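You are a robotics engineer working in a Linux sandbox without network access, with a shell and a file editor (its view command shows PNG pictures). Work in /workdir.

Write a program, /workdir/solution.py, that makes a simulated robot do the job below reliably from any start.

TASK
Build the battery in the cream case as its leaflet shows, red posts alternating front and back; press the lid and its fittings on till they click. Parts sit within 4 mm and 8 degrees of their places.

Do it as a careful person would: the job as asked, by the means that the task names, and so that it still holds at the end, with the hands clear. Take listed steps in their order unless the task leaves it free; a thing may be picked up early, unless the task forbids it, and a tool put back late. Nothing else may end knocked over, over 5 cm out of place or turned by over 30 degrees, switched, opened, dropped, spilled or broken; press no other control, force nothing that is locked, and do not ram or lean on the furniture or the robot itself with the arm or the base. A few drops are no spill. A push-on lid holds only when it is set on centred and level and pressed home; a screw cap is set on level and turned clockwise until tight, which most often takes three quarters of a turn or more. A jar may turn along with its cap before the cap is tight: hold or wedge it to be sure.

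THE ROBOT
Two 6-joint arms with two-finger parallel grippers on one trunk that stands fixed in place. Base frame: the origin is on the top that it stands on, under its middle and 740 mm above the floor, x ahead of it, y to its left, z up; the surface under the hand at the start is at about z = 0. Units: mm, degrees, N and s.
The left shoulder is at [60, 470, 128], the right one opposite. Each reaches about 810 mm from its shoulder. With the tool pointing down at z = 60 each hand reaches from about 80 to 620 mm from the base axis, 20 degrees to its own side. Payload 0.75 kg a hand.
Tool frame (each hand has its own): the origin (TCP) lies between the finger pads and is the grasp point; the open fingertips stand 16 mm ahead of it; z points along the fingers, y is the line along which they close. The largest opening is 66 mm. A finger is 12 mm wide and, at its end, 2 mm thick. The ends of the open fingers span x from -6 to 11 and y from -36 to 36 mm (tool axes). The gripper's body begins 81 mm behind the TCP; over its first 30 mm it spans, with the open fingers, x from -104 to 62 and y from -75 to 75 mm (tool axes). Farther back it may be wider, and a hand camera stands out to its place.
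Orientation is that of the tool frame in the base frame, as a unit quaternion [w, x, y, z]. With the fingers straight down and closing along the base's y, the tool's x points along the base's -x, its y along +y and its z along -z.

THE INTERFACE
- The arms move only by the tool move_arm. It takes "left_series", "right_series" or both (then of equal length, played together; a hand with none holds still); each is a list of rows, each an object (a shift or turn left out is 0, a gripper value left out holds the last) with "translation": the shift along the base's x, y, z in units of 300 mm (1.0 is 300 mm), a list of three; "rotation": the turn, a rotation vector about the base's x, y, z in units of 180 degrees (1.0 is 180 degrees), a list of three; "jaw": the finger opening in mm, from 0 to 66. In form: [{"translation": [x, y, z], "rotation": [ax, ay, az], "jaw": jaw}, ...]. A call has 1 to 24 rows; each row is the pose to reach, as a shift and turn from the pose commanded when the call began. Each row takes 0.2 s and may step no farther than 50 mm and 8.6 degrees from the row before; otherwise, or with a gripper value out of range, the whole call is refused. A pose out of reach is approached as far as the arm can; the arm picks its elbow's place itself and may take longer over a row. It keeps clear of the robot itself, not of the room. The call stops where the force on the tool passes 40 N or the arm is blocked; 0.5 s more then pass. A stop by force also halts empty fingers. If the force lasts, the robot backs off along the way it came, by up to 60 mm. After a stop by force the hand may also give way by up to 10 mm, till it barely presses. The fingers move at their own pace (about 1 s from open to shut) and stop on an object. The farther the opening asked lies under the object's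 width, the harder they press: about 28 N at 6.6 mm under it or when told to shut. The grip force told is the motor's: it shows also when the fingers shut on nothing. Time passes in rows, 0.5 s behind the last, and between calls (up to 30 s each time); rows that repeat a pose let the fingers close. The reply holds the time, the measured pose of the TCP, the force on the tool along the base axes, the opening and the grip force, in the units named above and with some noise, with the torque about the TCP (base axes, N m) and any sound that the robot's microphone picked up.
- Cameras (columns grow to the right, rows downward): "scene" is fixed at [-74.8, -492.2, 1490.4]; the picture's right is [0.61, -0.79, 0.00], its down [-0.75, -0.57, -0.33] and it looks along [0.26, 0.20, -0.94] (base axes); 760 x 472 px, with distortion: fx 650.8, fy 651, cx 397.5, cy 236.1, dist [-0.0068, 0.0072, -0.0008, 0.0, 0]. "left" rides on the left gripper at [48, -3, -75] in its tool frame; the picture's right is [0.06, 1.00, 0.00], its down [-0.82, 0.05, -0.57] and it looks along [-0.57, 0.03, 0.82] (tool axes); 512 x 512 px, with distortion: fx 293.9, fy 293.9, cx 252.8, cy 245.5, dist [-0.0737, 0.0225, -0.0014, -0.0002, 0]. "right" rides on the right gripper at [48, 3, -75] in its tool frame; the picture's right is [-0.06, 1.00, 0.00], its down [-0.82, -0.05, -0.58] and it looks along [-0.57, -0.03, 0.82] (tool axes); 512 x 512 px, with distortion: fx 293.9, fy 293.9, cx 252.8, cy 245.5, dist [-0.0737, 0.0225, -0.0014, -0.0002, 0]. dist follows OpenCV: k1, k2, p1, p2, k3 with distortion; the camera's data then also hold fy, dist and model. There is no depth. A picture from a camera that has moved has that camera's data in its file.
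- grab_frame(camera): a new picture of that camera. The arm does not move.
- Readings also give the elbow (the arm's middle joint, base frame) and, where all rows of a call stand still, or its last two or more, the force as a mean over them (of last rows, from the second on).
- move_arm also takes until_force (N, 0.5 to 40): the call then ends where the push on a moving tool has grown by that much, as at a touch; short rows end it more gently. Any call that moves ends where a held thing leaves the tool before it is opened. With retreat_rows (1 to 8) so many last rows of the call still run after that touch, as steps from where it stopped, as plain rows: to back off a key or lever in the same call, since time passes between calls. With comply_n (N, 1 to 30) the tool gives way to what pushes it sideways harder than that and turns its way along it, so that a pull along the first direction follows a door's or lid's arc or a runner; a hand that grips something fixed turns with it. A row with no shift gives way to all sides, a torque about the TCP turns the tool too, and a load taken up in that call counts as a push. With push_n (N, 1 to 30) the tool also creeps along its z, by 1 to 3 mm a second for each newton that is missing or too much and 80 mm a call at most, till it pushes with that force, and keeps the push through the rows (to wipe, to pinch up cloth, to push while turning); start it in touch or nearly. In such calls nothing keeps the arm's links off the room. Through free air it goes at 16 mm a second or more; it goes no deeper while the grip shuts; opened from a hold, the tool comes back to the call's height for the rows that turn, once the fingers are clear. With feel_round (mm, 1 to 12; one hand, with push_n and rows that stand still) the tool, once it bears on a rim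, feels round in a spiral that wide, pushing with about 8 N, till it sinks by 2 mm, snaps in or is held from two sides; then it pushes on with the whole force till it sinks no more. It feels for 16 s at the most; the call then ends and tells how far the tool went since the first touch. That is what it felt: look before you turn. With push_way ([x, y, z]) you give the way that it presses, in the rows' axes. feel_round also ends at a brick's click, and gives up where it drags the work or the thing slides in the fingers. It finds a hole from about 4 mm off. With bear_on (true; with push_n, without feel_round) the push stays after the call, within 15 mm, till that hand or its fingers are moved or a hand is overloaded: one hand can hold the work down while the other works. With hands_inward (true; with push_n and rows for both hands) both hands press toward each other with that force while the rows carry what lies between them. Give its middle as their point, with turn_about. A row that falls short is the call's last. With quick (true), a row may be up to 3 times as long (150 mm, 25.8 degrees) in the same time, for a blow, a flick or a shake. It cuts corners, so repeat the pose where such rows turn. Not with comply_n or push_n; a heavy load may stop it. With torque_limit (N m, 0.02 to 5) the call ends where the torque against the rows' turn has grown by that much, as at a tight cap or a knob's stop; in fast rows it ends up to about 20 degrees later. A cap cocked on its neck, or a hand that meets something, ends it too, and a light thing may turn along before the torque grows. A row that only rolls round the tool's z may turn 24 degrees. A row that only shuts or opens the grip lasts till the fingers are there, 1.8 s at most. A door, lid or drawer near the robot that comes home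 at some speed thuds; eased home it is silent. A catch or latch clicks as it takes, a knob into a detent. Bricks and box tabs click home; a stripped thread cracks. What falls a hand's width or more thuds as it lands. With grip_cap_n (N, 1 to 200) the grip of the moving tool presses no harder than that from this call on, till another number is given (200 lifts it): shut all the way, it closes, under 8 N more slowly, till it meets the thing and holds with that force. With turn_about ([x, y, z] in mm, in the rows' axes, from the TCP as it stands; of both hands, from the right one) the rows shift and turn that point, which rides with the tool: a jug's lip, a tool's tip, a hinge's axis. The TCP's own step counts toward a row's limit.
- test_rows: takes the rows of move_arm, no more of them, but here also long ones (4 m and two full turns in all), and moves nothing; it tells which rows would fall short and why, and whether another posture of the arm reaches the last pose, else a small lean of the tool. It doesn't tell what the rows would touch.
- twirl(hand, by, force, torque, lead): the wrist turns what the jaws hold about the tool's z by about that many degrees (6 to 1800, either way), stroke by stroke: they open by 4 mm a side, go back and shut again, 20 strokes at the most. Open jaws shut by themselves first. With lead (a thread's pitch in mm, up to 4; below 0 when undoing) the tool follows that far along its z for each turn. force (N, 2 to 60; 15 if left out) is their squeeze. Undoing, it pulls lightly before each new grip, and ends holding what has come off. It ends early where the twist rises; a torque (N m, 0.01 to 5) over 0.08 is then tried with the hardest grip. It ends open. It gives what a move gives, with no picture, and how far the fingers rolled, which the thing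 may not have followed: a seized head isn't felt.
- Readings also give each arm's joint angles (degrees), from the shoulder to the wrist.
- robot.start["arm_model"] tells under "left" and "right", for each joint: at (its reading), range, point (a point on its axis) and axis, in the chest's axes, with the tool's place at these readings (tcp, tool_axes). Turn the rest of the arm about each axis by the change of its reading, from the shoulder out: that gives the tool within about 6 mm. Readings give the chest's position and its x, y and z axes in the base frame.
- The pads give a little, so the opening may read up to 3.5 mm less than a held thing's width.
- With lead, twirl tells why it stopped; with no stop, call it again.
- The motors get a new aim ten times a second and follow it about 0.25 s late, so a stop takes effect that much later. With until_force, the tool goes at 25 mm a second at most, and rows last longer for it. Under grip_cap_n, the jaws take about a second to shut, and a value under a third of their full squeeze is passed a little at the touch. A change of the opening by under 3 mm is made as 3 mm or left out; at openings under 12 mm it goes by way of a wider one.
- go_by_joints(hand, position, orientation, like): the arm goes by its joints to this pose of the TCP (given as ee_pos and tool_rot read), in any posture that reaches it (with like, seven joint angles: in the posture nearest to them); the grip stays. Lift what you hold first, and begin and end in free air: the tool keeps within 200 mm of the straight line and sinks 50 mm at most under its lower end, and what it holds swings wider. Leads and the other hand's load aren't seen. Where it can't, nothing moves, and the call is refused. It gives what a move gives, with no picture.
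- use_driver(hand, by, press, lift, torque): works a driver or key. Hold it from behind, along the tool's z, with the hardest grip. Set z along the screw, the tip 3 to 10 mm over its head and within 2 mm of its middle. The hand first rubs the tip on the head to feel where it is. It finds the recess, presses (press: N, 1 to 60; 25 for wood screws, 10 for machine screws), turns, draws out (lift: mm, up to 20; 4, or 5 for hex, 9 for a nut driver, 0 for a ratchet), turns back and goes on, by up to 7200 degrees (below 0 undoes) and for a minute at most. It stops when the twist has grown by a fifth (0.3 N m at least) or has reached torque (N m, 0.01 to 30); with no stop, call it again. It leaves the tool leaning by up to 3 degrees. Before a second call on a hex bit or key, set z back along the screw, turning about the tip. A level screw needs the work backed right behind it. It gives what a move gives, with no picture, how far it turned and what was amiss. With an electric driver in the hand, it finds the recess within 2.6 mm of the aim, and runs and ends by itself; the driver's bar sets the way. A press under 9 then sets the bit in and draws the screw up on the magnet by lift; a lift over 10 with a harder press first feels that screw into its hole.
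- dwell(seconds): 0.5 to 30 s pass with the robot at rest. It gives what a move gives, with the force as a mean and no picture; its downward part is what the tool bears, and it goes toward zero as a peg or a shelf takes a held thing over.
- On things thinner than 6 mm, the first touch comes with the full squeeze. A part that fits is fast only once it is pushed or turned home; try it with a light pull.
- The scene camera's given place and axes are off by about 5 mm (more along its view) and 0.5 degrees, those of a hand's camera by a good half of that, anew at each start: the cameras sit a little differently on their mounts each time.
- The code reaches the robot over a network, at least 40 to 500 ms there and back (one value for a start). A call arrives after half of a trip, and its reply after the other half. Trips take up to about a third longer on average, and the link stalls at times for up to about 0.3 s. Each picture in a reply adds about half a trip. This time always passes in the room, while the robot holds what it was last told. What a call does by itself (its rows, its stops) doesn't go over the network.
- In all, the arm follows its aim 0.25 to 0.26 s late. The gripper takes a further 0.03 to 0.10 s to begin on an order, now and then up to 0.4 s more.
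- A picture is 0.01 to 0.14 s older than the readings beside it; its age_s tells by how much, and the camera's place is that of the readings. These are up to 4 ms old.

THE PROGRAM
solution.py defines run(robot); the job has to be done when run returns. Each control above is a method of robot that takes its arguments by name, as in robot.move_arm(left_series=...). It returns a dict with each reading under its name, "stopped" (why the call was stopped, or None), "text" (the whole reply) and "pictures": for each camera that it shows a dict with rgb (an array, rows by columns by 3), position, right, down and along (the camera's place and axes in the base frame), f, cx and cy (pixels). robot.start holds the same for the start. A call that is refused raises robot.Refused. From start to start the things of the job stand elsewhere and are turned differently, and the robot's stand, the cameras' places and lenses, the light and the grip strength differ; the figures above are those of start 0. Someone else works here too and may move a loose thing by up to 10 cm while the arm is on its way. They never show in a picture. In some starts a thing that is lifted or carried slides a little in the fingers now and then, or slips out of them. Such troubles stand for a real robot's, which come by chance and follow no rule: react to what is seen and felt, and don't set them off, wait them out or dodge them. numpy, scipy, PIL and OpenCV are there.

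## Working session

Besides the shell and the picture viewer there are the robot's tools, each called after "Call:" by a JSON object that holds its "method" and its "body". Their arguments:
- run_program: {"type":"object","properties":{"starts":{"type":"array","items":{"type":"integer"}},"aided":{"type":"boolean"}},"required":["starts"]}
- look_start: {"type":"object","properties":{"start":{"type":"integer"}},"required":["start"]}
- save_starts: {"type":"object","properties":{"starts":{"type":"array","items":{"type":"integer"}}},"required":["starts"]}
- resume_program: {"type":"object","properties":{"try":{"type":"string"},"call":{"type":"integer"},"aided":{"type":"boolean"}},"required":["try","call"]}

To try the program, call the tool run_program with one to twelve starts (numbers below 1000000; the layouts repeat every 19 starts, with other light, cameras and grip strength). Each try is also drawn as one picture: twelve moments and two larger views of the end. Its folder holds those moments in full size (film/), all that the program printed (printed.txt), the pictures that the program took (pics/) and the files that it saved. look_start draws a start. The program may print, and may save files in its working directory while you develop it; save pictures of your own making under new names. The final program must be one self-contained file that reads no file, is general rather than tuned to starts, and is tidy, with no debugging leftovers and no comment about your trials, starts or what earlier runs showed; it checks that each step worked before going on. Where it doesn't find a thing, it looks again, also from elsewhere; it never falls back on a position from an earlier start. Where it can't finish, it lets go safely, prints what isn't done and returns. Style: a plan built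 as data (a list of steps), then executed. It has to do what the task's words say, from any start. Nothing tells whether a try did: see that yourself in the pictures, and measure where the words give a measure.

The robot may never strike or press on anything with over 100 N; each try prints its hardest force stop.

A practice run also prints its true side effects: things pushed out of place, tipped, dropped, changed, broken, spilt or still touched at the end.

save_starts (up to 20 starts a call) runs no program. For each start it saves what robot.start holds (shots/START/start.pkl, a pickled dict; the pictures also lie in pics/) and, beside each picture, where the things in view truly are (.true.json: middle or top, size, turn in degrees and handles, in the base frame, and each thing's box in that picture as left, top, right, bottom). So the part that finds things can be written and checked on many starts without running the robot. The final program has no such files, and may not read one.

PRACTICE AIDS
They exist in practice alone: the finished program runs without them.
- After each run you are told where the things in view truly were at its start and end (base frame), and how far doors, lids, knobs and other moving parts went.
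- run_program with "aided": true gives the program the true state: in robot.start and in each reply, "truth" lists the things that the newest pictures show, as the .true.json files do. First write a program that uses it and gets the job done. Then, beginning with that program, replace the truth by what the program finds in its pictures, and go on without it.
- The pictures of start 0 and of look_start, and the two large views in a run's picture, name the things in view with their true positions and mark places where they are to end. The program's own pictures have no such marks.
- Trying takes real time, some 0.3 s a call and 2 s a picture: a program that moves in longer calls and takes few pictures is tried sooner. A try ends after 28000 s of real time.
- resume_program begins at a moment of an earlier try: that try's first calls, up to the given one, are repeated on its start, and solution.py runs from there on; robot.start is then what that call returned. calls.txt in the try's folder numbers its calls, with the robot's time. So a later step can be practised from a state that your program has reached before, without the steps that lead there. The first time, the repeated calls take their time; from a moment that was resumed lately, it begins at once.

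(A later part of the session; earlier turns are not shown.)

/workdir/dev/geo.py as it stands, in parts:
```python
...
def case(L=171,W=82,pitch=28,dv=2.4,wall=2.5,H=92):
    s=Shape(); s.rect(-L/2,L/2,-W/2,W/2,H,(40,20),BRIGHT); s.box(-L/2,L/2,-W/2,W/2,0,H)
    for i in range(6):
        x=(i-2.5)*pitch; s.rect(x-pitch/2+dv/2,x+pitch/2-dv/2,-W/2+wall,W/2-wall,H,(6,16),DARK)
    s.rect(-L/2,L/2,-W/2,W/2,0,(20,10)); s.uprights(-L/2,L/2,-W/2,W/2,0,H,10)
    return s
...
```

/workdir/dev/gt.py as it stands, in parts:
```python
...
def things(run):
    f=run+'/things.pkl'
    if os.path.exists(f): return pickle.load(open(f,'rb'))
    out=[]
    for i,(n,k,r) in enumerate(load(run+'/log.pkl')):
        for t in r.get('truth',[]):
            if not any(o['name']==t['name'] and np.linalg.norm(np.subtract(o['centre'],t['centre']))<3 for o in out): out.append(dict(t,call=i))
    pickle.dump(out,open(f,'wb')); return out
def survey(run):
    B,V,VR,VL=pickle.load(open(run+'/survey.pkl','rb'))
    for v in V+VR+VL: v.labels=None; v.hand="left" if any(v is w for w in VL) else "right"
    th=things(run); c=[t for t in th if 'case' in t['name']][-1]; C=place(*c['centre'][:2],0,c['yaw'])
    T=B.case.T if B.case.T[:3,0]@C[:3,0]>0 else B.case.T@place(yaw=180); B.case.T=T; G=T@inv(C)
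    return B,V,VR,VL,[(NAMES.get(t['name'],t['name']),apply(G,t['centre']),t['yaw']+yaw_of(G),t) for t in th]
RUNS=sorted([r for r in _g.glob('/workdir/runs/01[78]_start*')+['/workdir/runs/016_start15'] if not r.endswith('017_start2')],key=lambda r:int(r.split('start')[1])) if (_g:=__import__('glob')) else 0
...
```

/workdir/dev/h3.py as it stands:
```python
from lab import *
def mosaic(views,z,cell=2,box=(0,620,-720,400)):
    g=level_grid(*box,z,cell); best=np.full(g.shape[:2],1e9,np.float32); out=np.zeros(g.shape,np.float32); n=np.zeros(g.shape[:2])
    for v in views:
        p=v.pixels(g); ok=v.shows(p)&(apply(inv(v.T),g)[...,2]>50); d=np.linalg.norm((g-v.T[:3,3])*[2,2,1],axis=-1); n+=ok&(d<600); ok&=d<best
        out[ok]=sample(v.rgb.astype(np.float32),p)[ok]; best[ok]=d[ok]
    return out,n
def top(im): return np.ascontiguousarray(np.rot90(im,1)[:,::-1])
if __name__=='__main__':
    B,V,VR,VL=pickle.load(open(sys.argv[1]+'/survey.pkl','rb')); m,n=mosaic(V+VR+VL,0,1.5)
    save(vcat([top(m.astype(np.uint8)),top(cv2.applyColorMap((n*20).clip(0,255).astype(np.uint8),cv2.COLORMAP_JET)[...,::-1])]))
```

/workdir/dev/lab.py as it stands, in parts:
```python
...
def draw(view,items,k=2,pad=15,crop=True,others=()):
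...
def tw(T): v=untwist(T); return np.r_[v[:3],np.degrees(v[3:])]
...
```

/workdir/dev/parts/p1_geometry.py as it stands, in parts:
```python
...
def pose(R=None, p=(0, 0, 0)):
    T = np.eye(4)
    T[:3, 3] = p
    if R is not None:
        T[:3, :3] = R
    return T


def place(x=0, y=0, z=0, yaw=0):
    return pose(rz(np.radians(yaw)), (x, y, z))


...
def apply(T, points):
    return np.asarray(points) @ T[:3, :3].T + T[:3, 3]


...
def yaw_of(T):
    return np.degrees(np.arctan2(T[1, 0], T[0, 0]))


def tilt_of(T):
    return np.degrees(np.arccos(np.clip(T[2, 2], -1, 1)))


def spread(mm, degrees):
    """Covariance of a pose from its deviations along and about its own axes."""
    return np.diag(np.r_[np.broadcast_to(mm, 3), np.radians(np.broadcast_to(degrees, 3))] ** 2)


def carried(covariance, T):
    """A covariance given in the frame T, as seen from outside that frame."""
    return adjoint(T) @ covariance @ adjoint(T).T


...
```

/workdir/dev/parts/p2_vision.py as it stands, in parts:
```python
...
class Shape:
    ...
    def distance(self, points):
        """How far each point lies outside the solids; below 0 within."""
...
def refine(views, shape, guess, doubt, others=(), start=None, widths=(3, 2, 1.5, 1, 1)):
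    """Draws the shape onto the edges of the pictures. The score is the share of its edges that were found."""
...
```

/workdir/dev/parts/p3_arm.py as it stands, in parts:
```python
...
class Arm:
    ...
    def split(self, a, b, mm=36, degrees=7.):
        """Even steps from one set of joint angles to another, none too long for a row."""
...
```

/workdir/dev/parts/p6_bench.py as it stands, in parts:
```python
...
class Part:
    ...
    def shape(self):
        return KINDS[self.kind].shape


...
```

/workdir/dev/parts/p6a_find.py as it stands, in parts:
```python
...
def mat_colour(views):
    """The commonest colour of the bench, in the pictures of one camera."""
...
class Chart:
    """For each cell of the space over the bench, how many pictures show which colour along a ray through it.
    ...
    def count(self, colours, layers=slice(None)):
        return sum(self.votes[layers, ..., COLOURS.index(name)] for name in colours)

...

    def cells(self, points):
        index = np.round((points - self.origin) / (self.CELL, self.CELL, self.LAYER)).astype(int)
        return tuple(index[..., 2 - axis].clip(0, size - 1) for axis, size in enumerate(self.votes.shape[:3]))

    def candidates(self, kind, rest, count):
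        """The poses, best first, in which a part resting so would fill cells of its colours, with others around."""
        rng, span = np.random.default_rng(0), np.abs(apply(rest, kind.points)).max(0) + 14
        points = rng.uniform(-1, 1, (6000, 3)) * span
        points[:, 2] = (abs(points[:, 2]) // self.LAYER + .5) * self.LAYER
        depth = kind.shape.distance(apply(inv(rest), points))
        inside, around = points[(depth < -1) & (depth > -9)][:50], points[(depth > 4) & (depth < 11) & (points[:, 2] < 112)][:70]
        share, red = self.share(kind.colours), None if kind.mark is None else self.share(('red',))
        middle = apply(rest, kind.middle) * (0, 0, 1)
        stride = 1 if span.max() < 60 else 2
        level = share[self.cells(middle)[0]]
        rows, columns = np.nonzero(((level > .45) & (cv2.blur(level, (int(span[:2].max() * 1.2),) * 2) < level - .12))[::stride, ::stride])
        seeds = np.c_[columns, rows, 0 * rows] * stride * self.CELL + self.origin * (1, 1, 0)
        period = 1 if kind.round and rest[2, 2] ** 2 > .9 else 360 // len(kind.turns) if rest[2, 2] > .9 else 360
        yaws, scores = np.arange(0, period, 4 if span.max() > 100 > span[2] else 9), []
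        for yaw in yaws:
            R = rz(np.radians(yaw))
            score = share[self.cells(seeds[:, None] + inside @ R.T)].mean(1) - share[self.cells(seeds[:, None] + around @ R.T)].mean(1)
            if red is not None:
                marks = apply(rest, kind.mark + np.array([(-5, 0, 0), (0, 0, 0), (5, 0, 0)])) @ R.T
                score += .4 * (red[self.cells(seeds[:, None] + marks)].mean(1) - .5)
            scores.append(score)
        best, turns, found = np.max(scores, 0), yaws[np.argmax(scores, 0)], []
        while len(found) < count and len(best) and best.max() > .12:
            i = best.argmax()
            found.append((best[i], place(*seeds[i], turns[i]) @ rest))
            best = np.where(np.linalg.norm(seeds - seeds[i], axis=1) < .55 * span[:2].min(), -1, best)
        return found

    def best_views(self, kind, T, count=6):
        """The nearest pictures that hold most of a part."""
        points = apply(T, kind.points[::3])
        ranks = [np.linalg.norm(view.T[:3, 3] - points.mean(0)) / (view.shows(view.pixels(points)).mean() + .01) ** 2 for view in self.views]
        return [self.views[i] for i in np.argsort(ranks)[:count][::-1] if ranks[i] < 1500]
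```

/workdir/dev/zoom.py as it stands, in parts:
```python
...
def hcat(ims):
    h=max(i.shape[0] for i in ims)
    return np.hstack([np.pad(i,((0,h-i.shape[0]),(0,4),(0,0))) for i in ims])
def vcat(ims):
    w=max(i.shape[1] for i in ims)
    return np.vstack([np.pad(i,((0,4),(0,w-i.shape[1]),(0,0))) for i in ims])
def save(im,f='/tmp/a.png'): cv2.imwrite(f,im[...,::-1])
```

```bash
cd /workdir/dev; cat > h8.py <<'E'
from gt import *
for r in RUNS:
  if len(sys.argv)>1 and r.split('start')[1] not in sys.argv[1:]: continue
  B,V,VR,VL,G=survey(r); print(r[-7:], [(g[1].round().tolist(),g[3]['tilt'],g[3]['foot_top_z']) for g in G if g[0]=='pack' and (g[3]['tilt']>2 or g[3]['foot_top_z'][0]>2)])
  print('   other',{(g[0],*g[1].round().tolist(),*g[3]['size']) for g in G if g[0] not in KINDS} if r[-2:] in ('11','15') else '')
E
python h8.py; python -c "
from gt import *
print([t for t in things('/workdir/runs/017_start2') if 'case' in t['name']])"
```

```text
_start0 []
   other 
_start1 [([264.0, 171.0, 60.0], 0, [8.0, 112.0])]
   other 
_start3 [([333.0, 126.0, 60.0], 0, [8.0, 112.0])]
   other 
_start4 [([188.0, 172.0, 56.0], 7, [0.0, 112.0]), ([378.0, 54.0, 60.0], 0, [8.0, 112.0])]
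   other 
_start5 [([187.0, 196.0, 56.0], 7, [0.0, 112.0]), ([273.0, 120.0, 60.0], 0, [8.0, 112.0])]
   other 
_start9 [([174.0, 117.0, 56.0], 7, [0.0, 112.0]), ([388.0, 256.0, 56.0], 7, [0.0, 112.0])]
   other 
start11 [([217.0, 288.0, 19.0], 82, [0.0, 38.0]), ([94.0, 48.0, 56.0], 7, [0.0, 112.0]), ([232.0, 129.0, 60.0], 0, [8.0, 112.0])]
   other set()
start12 [([268.0, 118.0, 60.0], 0, [8.0, 112.0])]
   other 
start15 [([266.0, 82.0, 60.0], 0, [8.0, 112.0]), ([371.0, 19.0, 60.0], 0, [8.0, 112.0]), ([306.0, 190.0, 29.0], 78, [-1.0, 58.0])]
   other set()
start16 [([210.0, 201.0, 56.0], 7, [0.0, 112.0]), ([140.0, 61.0, 56.0], 7, [0.0, 113.0])]
   other 
[{'name': 'empty battery case', 'centre': [273.0, -79.0, 46.0], 'size': [171.0, 82.0, 92.0], 'yaw': 137.0, 'tilt': 0, 'foot_top_z': [0.0, 92.0], 'call': 0}, {'name': 'empty battery case', 'centre': [194.0, -85.0, 46.0], 'size': [171.0, 82.0, 92.0], 'yaw': 138.0, 'tilt': 0, 'foot_top_z': [0.0, 92.0], 'call': 17}]
```

```bash
cd /workdir/dev; python h3.py ../runs/017_start11; python -c "
import cv2,numpy as np
a=cv2.imread('/tmp/a.png'); a=a[:a.shape[0]//2]; cv2.imwrite('/tmp/b.png',a)"; python h3.py ../runs/016_start15;  python -c "
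import cv2,numpy as np
a=cv2.imread('/tmp/a.png'); a=a[:a.shape[0]//2]; cv2.imwrite('/tmp/a.png',np.vstack([cv2.imread('/tmp/b.png'),a]))"
```

```text
(no output)
```

View /tmp/a.png

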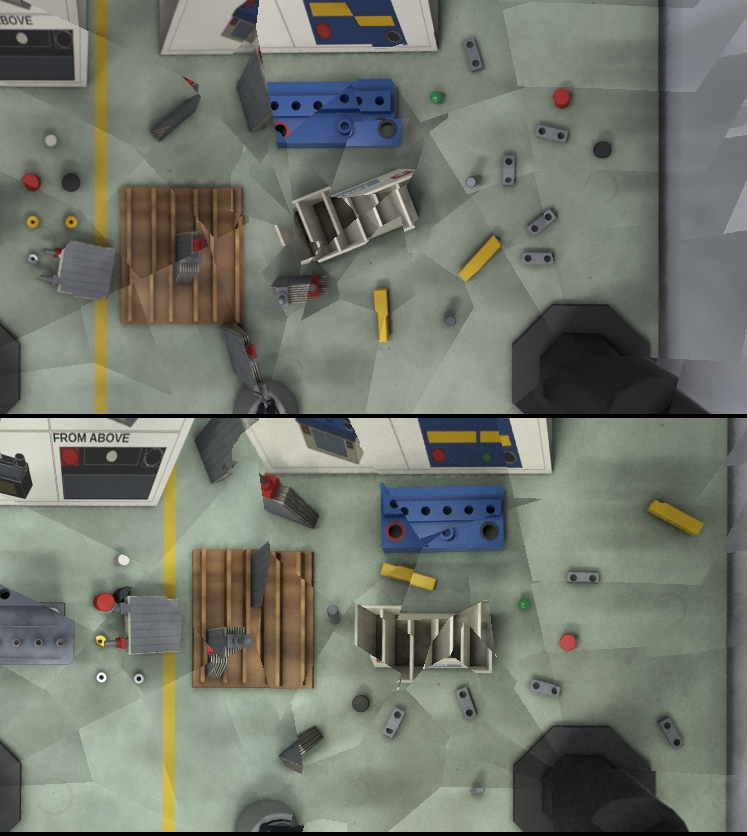

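```bash
cd /workdir/dev; cat > h9.py <<'E'
from gt import *
from h3 import top
ims=[]
for r in RUNS:
  B,V,VR,VL,G=survey(r); mats={'right':mat_colour(VR),'left':mat_colour(VL)}; C=Chart(V+VR+VL,mats)
  n=C.count(COLOURS,0)+.5
  im=np.stack([C.count(('yellow','wood'),0)/n,C.count(('mat',),0)/n,(n<2)*1.],-1)
  ims.append(cv2.resize(top((im*255).astype(np.uint8)),None,fx=.7,fy=.7,interpolation=cv2.INTER_AREA))
save(vcat([hcat(ims[i:i+3]) for i in range(0,len(ims),3)]))
E
python h9.py
```

```text
(no output)
```

View /tmp/a.png

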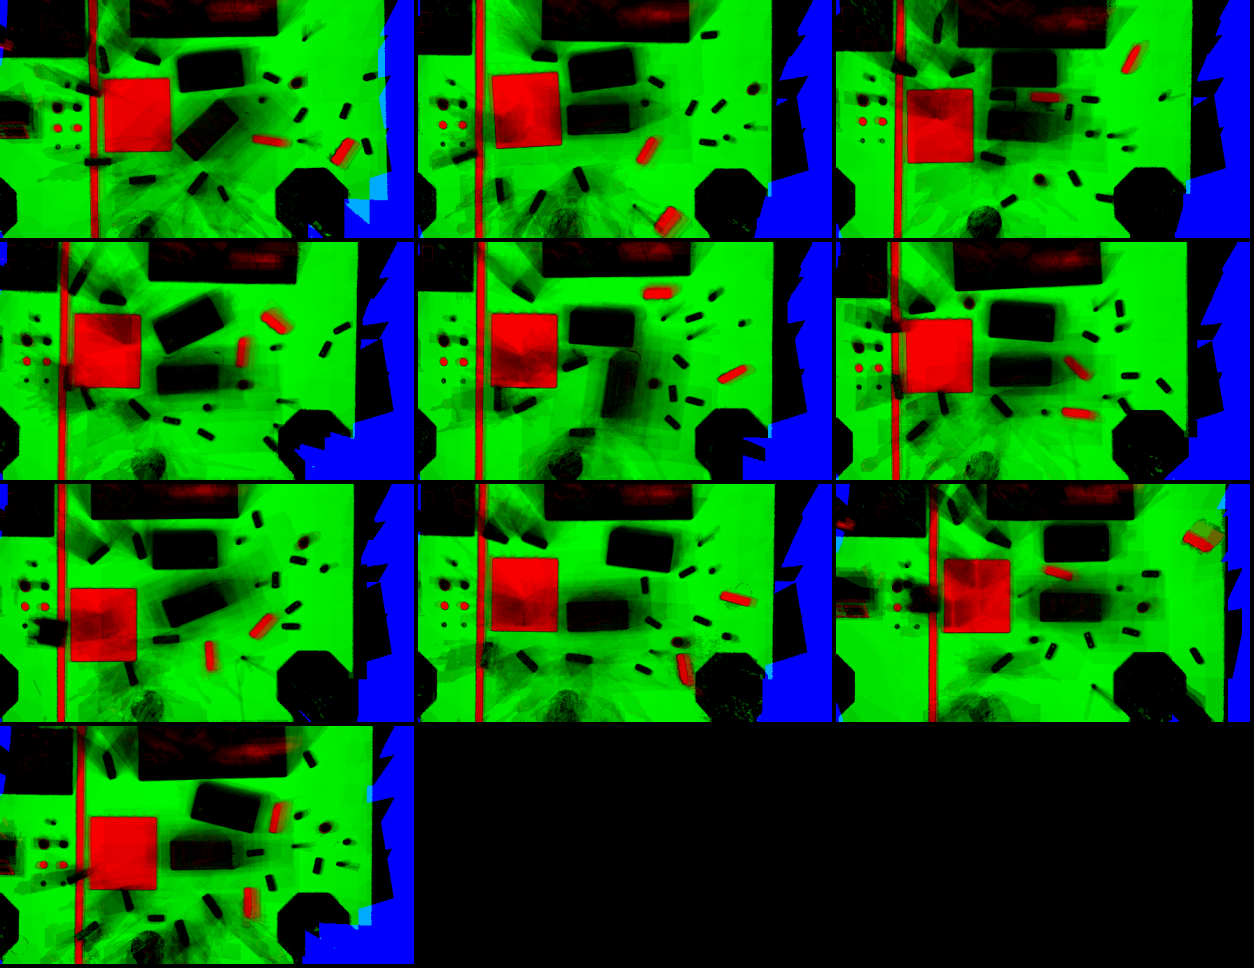

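```bash
cd /workdir/dev; cat > h10.py <<'E'
from gt import *
for r in RUNS[:5]:
  B,V,VR,VL,G=survey(r); mats={'right':mat_colour(VR),'left':mat_colour(VL)}; C=Chart(V+VR+VL,mats)
  g=[g for g in G if g[0]=='lid'][0]; L=place(*g[1][:2],0,g[2]); K=KINDS['lid']
  print(r[-7:],g[3]['centre'],g[3]['size'],[(round(s,2),tw(inv(L)@T)[[0,1,5]]) for s,T in C.candidates(K,np.eye(4),3)])
  views=C.best_views(K,L)
  for y in (0,180):
    f=refine(views,K.shape,L@place(yaw=y),spread((3,3,1),(1,1,3)),[(B.case.shape,B.case.T)],widths=(6,4,3,2,1.5,1,1)); print('   ',y,round(f.score,2),tw(inv(L)@f.T))
E
python h10.py
```

```text
_start0 [436.0, -189.0, 20.0] [178.0, 89.0, 39.0] [(np.float64(0.63), array([  5.18,   6.42, -11.84])), (np.float64(0.49), array([  9.88, -26.23, -35.84])), (np.float64(0.46), array([113.7 , 123.99, -15.84]))]
    0 0.82 [-0.14  0.04 -0.02 -0.15  0.02  0.16]
    180 0.42 [  -0.12    0.26   -0.35   -0.24   -0.06 -179.77]
_start1 [435.0, -103.0, 20.0] [178.0, 89.0, 39.0] [(np.float64(0.64), array([  7.42,   3.43, -14.33])), (np.float64(0.48), array([-17.38,  27.28,  21.67])), (np.float64(0.43), array([ 10.7 , -29.39, -38.33]))]
    0 0.73 [ 1.61 -0.18  0.01 -0.06  0.06 -0.64]
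    180 0.34 [  1.68  -0.03  -0.11   0.26   0.05 179.38]
_start3 [433.0, -110.0, 20.0] [178.0, 89.0, 39.0] [(np.float64(0.58), array([  8.47,   3.63, -13.23])), (np.float64(0.44), array([  -0.01,   39.51, -173.23])), (np.float64(0.42), array([143.49,  77.45, -25.23]))]
    0 0.62 [-0.13 -0.12 -0.45 -0.11  0.15  0.28]
    180 0.32 [   0.05   -0.17   -0.19   -0.18   -0.18 -179.74]
_start4 [393.0, -108.0, 20.0] [178.0, 89.0, 39.0] [(np.float64(0.63), array([ 11.27,  -7.47, -20.34])), (np.float64(0.57), array([-6.73, 19.29, 15.66])), (np.float64(0.42), array([266.78,  66.88, -20.34]))]
    0 0.68 [ 2.38 -0.26 -0.77  0.26 -0.02  0.37]
    180 0.34 [   2.7    -0.11   -1.12    0.04    0.39 -179.63]
_start5 [382.0, -99.0, 20.0] [178.0, 89.0, 39.0] [(np.float64(0.65), array([-2.6 ,  8.15,  1.56])), (np.float64(0.51), array([-20.3 ,  35.11,  29.56])), (np.float64(0.5), array([  3.38, -23.54, -22.44]))]
    0 0.78 [ 0.02  1.04  0.02 -0.01  0.15 -0.04]
    180 0.36 [ -0.26   1.26  -0.42   0.44  -0.36 179.98]
```

```bash
cd /workdir/dev; python - <<'E'
f='parts/p6a_find.py'; s=open(f).read()
a=s.index('    def candidates(self'); b=s.index('    def best_views(')
s=s[:a]+'''    def candidates(self, kind, rest, count):
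        """The poses, best first, in which a part resting so would fill cells of its colours, with others around."""
        rng, span = np.random.default_rng(0), np.abs(apply(rest, kind.points)).max(0) + 14
        points = rng.uniform(-1, 1, (9000, 3)) * span
        points[:, 2] = (abs(points[:, 2]) // self.LAYER + .5) * self.LAYER
        points = points[(points[:, 2] > rest[2, 3] * (rest[2, 2] > .9)) & (points[:, 2] < 112)]
        depth = kind.shape.distance(apply(inv(rest), points))
        inside, around = points[(depth < -1) & (depth > -9)], points[(depth > 3) & (depth < 11)]
        share, red = self.share(kind.colours), self.share(('red',))

        def merit(spots, samples):
            def mean(volume, points):
                c, s = np.cos(np.radians(spots[:, 2:])), np.sin(np.radians(spots[:, 2:]))
                x, y, z = points.T
                return volume[self.cells(spots[:, :1] + c * x - s * y, spots[:, 1:2] + s * x + c * y, z)].mean(1)
            mark = 0 if kind.mark is None else .4 * (mean(red, apply(rest, kind.mark + np.outer((-5, 0, 5), (1, 0, 0)))) - .5)
            return mean(share, inside[:samples]) - mean(share, around[:samples]) + mark

        stride = 1 + int(span[:2].max() / 45)
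        level = share[self.cells(0, 0, apply(rest, kind.middle)[2])[0]]
        rows, columns = np.nonzero(((level > .45) & (cv2.blur(level, (int(span[:2].max() * 1.2),) * 2) < level - .12))[::stride, ::stride])
        seeds = np.c_[columns, rows] * stride * self.CELL + self.origin[:2]
        period = 1 if kind.round and rest[2, 2] ** 2 > .9 else 360 // len(kind.turns) if rest[2, 2] > .9 else 360
        yaws = np.arange(0, period, 9)
        scores = [merit(np.c_[seeds, np.full(len(seeds), yaw)], 60) for yaw in yaws]
        best, turns, found = np.max(scores, 0), yaws[np.argmax(scores, 0)], []
        while len(found) < count and len(best) and best.max() > .12:
            spot = np.r_[seeds[best.argmax()], turns[best.argmax()]]
            for scatter in (1, 1, .5, .25):
                spots = spot + rng.standard_normal((120, 3)) * scatter * (2 * stride, 2 * stride, 8 * (period > 1))
                values = merit(spots, 400)
                spot = spots[np.argsort(-values)[:5]].mean(0)
            found.append((values.max(), place(spot[0], spot[1], 0, spot[2]) @ rest))
            for x, y in (spot[:2], seeds[best.argmax()]):
                best = np.where(np.hypot(*(seeds - (x, y)).T) < .55 * span[:2].min(), -1, best)
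        return sorted(found, key=lambda item: -item[0])

'''+s[b:]
a=s.index('    def cells(self'); b=s.index('    def candidates(')
s=s[:a]+'''    def cells(self, x, y, z):
        return tuple(np.round((value - origin) / step).astype(int).clip(0, size - 1) for value, origin, step, size
                     in zip((z, y, x), self.origin[::-1], (self.LAYER, self.CELL, self.CELL), self.votes.shape))

'''+s[b:]
open(f,'w').write(s)
E
python h10.py | grep start; python h7.py 3 11 15
```

```text
_start0 [436.0, -189.0, 20.0] [178.0, 89.0, 39.0] [(np.float64(0.59), array([-2.06,  6.34,  3.87])), (np.float64(0.37), array([ 92.13, 171.26,  23.87])), (np.float64(0.31), array([114.26, 125.26, -16.9 ]))]
_start1 [435.0, -103.0, 20.0] [178.0, 89.0, 39.0] [(np.float64(0.58), array([ 2.51,  1.47, -0.53])), (np.float64(0.35), array([158.69, 137.97,  14.4 ])), (np.float64(0.31), array([177.25,  81.65, -28.29]))]
_start3 [433.0, -110.0, 20.0] [178.0, 89.0, 39.0] [(np.float64(0.51), array([ 5.02,  8.82, -8.7 ])), (np.float64(0.38), array([ 12.08, -17.8 , -29.01])), (np.float64(0.29), array([144.75,  92.47, -15.86]))]
_start4 [393.0, -108.0, 20.0] [178.0, 89.0, 39.0] [(np.float64(0.6), array([ 1.78, -0.52, -0.96])), (np.float64(0.48), array([-5.87, 19.78, 15.96])), (np.float64(0.39), array([268.1 ,  74.17, -14.53]))]
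_start5 [382.0, -99.0, 20.0] [178.0, 89.0, 39.0] [(np.float64(0.6), array([-0.56,  4.36,  0.55])), (np.float64(0.49), array([-14.22,  27.12,  21.7 ])), (np.float64(0.34), array([125.02, 231.43,  27.89]))]
== _start3
  lid 0.51+0.20@446,-118 0.38+0.13@419,-127 0.32+0.13@582,-230
  pack 0.68+0.64(1) 0.56+0.68(1) 0.50+0.70(1) 0.52+0.64(2) 0.54+0.60(2) 0.51+0.33(0) 0.38+0.33@592,118 0.46+0.23@190,12
  strip 0.72+0.66(1) 0.59+0.67@357,-175
  eye 0.81+0.63@215,-401 0.32+0.19@523,-246 0.28+0.10@520,-265
  red cap 0.74+0.59@127,-158 0.68+0.56@350,345 0.38+0.12@584,391
  black cap 0.67+0.76@256,-302 0.73+0.54@350,288 0.60+0.31@359,-512
  link 0.76+0.82(2) 0.77+0.80(1) 0.75+0.80(0) 0.60+0.78(0) 0.56+0.75(2) 0.43+0.21@5,-556 0.49+0.14@355,298
  pillar 0.79+0.64(1) 0.76+0.66(2) 0.58+0.32@257,-298 0.67+0.22@351,285
  t 12
== start11
  lid 0.57+0.79(0) 0.42+0.21@427,-109 0.34+0.13@482,-64
  pack 0.73+0.66(0) 0.74+0.64(1) 0.64+0.66(1) 0.52+0.69(1) 0.54+0.50(0) 0.50+0.40(1) 0.38+0.32@467,140 0.45+0.24@200,-92
  strip 0.69+0.71(1) 0.71+0.62(0)
  eye 0.82+0.58(0) 0.37+0.14@560,-157
  red cap 0.67+0.72@346,351 0.73+0.60@469,-444 0.49+0.08@552,421
  black cap 0.77+0.69@395,-502 0.74+0.53@346,295 0.57+0.25@236,-397
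  link 0.80+0.73(2) 0.76+0.76(1) 0.73+0.76(1) 0.77+0.72(1) 0.76+0.72(1) 0.50+0.14@399,-514 0.49+0.15@349,303
  pillar 0.71+0.69(1) 0.64+0.63(1) 0.68+0.29@393,-497 0.68+0.26@343,292
  t 14
== start15
  lid 0.53+0.81(2) 0.40+0.15@491,-313 0.36+0.19@499,-238
  pack 0.68+0.78(1) 0.53+0.73(1) 0.52+0.70(2) 0.48+0.43(2) 0.44+0.39(3) 0.49+0.34@111,-14 0.42+0.40@561,107 0.46+0.34@306,182
  strip 0.68+0.63@380,-213 0.61+0.69(4)
  eye 0.74+0.60@339,-386 0.40+0.21@557,-327
  red cap 0.68+0.65@286,-453 0.61+0.69@344,248 0.37+0.14@286,211
  black cap 0.73+0.78@193,-143 0.50+0.26@379,-463 0.51+0.24@190,-301
  link 0.75+0.78(1) 0.74+0.77(4) 0.72+0.78(3) 0.72+0.77(2) 0.70+0.72(1) 0.47+0.28@61,-703 0.46+0.27@42,-702
  pillar 0.71+0.73(2) 0.51+0.74(0) 0.63+0.31@196,-147 0.51+0.31@230,250
  t 14
```

```bash
cd /workdir/dev; cat > h11.py <<'E'
from gt import *
rows=[]
for r in RUNS:
  if r.split('start')[1] not in sys.argv[1:]: continue
  B,V,VR,VL,G=survey(r); mats={'right':mat_colour(VR),'left':mat_colour(VL)}; C=Chart(V+VR+VL,mats); K=KINDS['pack']
  for rest in [np.eye(4)]+K.falls:
   for s,T in C.candidates(K,rest,9 if rest[2,2]>.9 else 2):
    views=C.best_views(K,T); d=carried(spread((4,4,5),(5,5,6)),pose(rest[:3,:3].T,K.middle))
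    f=refine(views,K.shape,T,d,widths=(6,4,3,2,1.5,1,1)); c=apply(f.T,K.middle); g=min([g for g in G if g[0]=='pack'],key=lambda g:np.linalg.norm((c-g[1])[:2])); e=np.linalg.norm((c-g[1])[:2])
    if e<25 and f.score<.5:
        print(r[-7:],rest[2,2].round(),round(s,2),round(f.score,2),c,g[1],yaw_of(f.T),g[2],tilt_of(f.T),g[3]['tilt'],[round(refine([v],K.shape,f.T,d*.3).score,2) for v in views],[v.hand[0] for v in views])
        rows.append(hcat([cv2.resize(draw(v,[(K.shape,f.T)],k=2),(200,200)) for v in views]))
save(vcat(rows[:7]))
E
python h11.py 3 11 15
```

```text
_start3 1.0 0.51 0.33 [332.75 125.52  53.86] [332.73 125.94  60.  ] -92.16977676944121 -89.7706216004202 0.6712522936991924 0 [np.float64(0.37), np.float64(0.58), np.float64(0.51), np.float64(0.43), np.float64(0.55), np.float64(0.64)] ['l', 'r', 'l', 'l', 'r', 'l']
start11 1.0 0.54 0.5 [93.54 48.01 52.65] [93.83 48.16 56.  ] 110.61022220077696 107.85255216847163 5.555260928885183 7 [np.float64(0.75), np.float64(0.68), np.float64(0.66), np.float64(0.63), np.float64(0.5), np.float64(0.79)] ['r', 'l', 'l', 'l', 'l', 'r']
start11 1.0 0.5 0.4 [231.07 129.47  55.03] [232.04 128.8   60.  ] 97.65174456809056 90.85255216847163 0.9946828109023326 0 [np.float64(0.59), np.float64(0.47), np.float64(0.4), np.float64(0.6), np.float64(0.33), np.float64(0.5)] ['l', 'l', 'l', 'r', 'l', 'l']
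start11 0.0 0.59 0.19 [225.95 284.1   14.37] [217.45 287.84  19.  ] -42.22098552006774 80.85255216847163 90.74674518975513 82 [np.float64(0.29), np.float64(0.21), np.float64(0.18), np.float64(0.19), np.float64(0.21), np.float64(0.2)] ['l', 'l', 'l', 'l', 'l', 'l']
start11 0.0 0.38 0.29 [200.72 276.17  13.93] [217.45 287.84  19.  ] 86.41571370244897 80.85255216847163 89.0534494980097 82 [np.float64(0.23), np.float64(0.4), np.float64(0.25), np.float64(0.34), np.float64(0.29), np.float64(0.27)] ['l', 'l', 'l', 'l', 'l', 'l']
start15 1.0 0.56 0.37 [131.13 -46.85  51.58] [128.5  -51.03  51.98] -126.61426671838571 -140.62199683889207 1.1951372876744002 0 [np.float64(0.43), np.float64(0.47), np.float64(0.45), np.float64(0.48), np.float64(0.46), np.float64(0.36)] ['r', 'r', 'r', 'r', 'r', 'l']
start15 1.0 0.5 0.48 [121.33 -56.85  52.58] [128.5  -51.03  51.98] -159.08682921476907 -140.62199683889207 1.4237546759059125 0 [np.float64(0.53), np.float64(0.51), np.float64(0.52), np.float64(0.45), np.float64(0.55), np.float64(0.46)] ['r', 'r', 'r', 'l', 'r', 'r']
start15 1.0 0.48 0.43 [264.    82.48  51.31] [265.96  82.49  59.98] -90.4706298616515 -90.62199683889207 0.2693079953870431 0 [np.float64(0.57), np.float64(0.53), np.float64(0.51), np.float64(0.71), np.float64(0.53), np.float64(0.52)] ['r', 'l', 'l', 'r', 'l', 'l']
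start15 1.0 0.44 0.39 [370.69  22.48  52.19] [371.28  19.34  59.98] -87.91423568195476 -90.62199683889207 1.2122912465897548 0 [np.float64(0.61), np.float64(0.66), np.float64(0.43), np.float64(0.39), np.float64(0.58), np.float64(0.37)] ['r', 'r', 'l', 'l', 'r', 'l']
start15 0.0 0.46 0.34 [306.44 182.18  19.33] [306.13 190.05  28.97] -178.13923100925257 -130.62199683889207 89.88308830676081 78 [np.float64(0.4), np.float64(0.34), np.float64(0.45), np.float64(0.45), np.float64(0.39), np.float64(0.33)] ['r', 'r', 'l', 'l', 'l', 'l']
start15 0.0 0.45 0.23 [298.11 178.33  16.71] [306.13 190.05  28.97] 160.6800244540484 -130.62199683889207 88.53859348787971 78 [np.float64(0.33), np.float64(0.34), np.float64(0.17), np.float64(0.25), np.float64(0.25), np.float64(0.19)] ['r', 'r', 'l', 'l', 'l', 'l']
```

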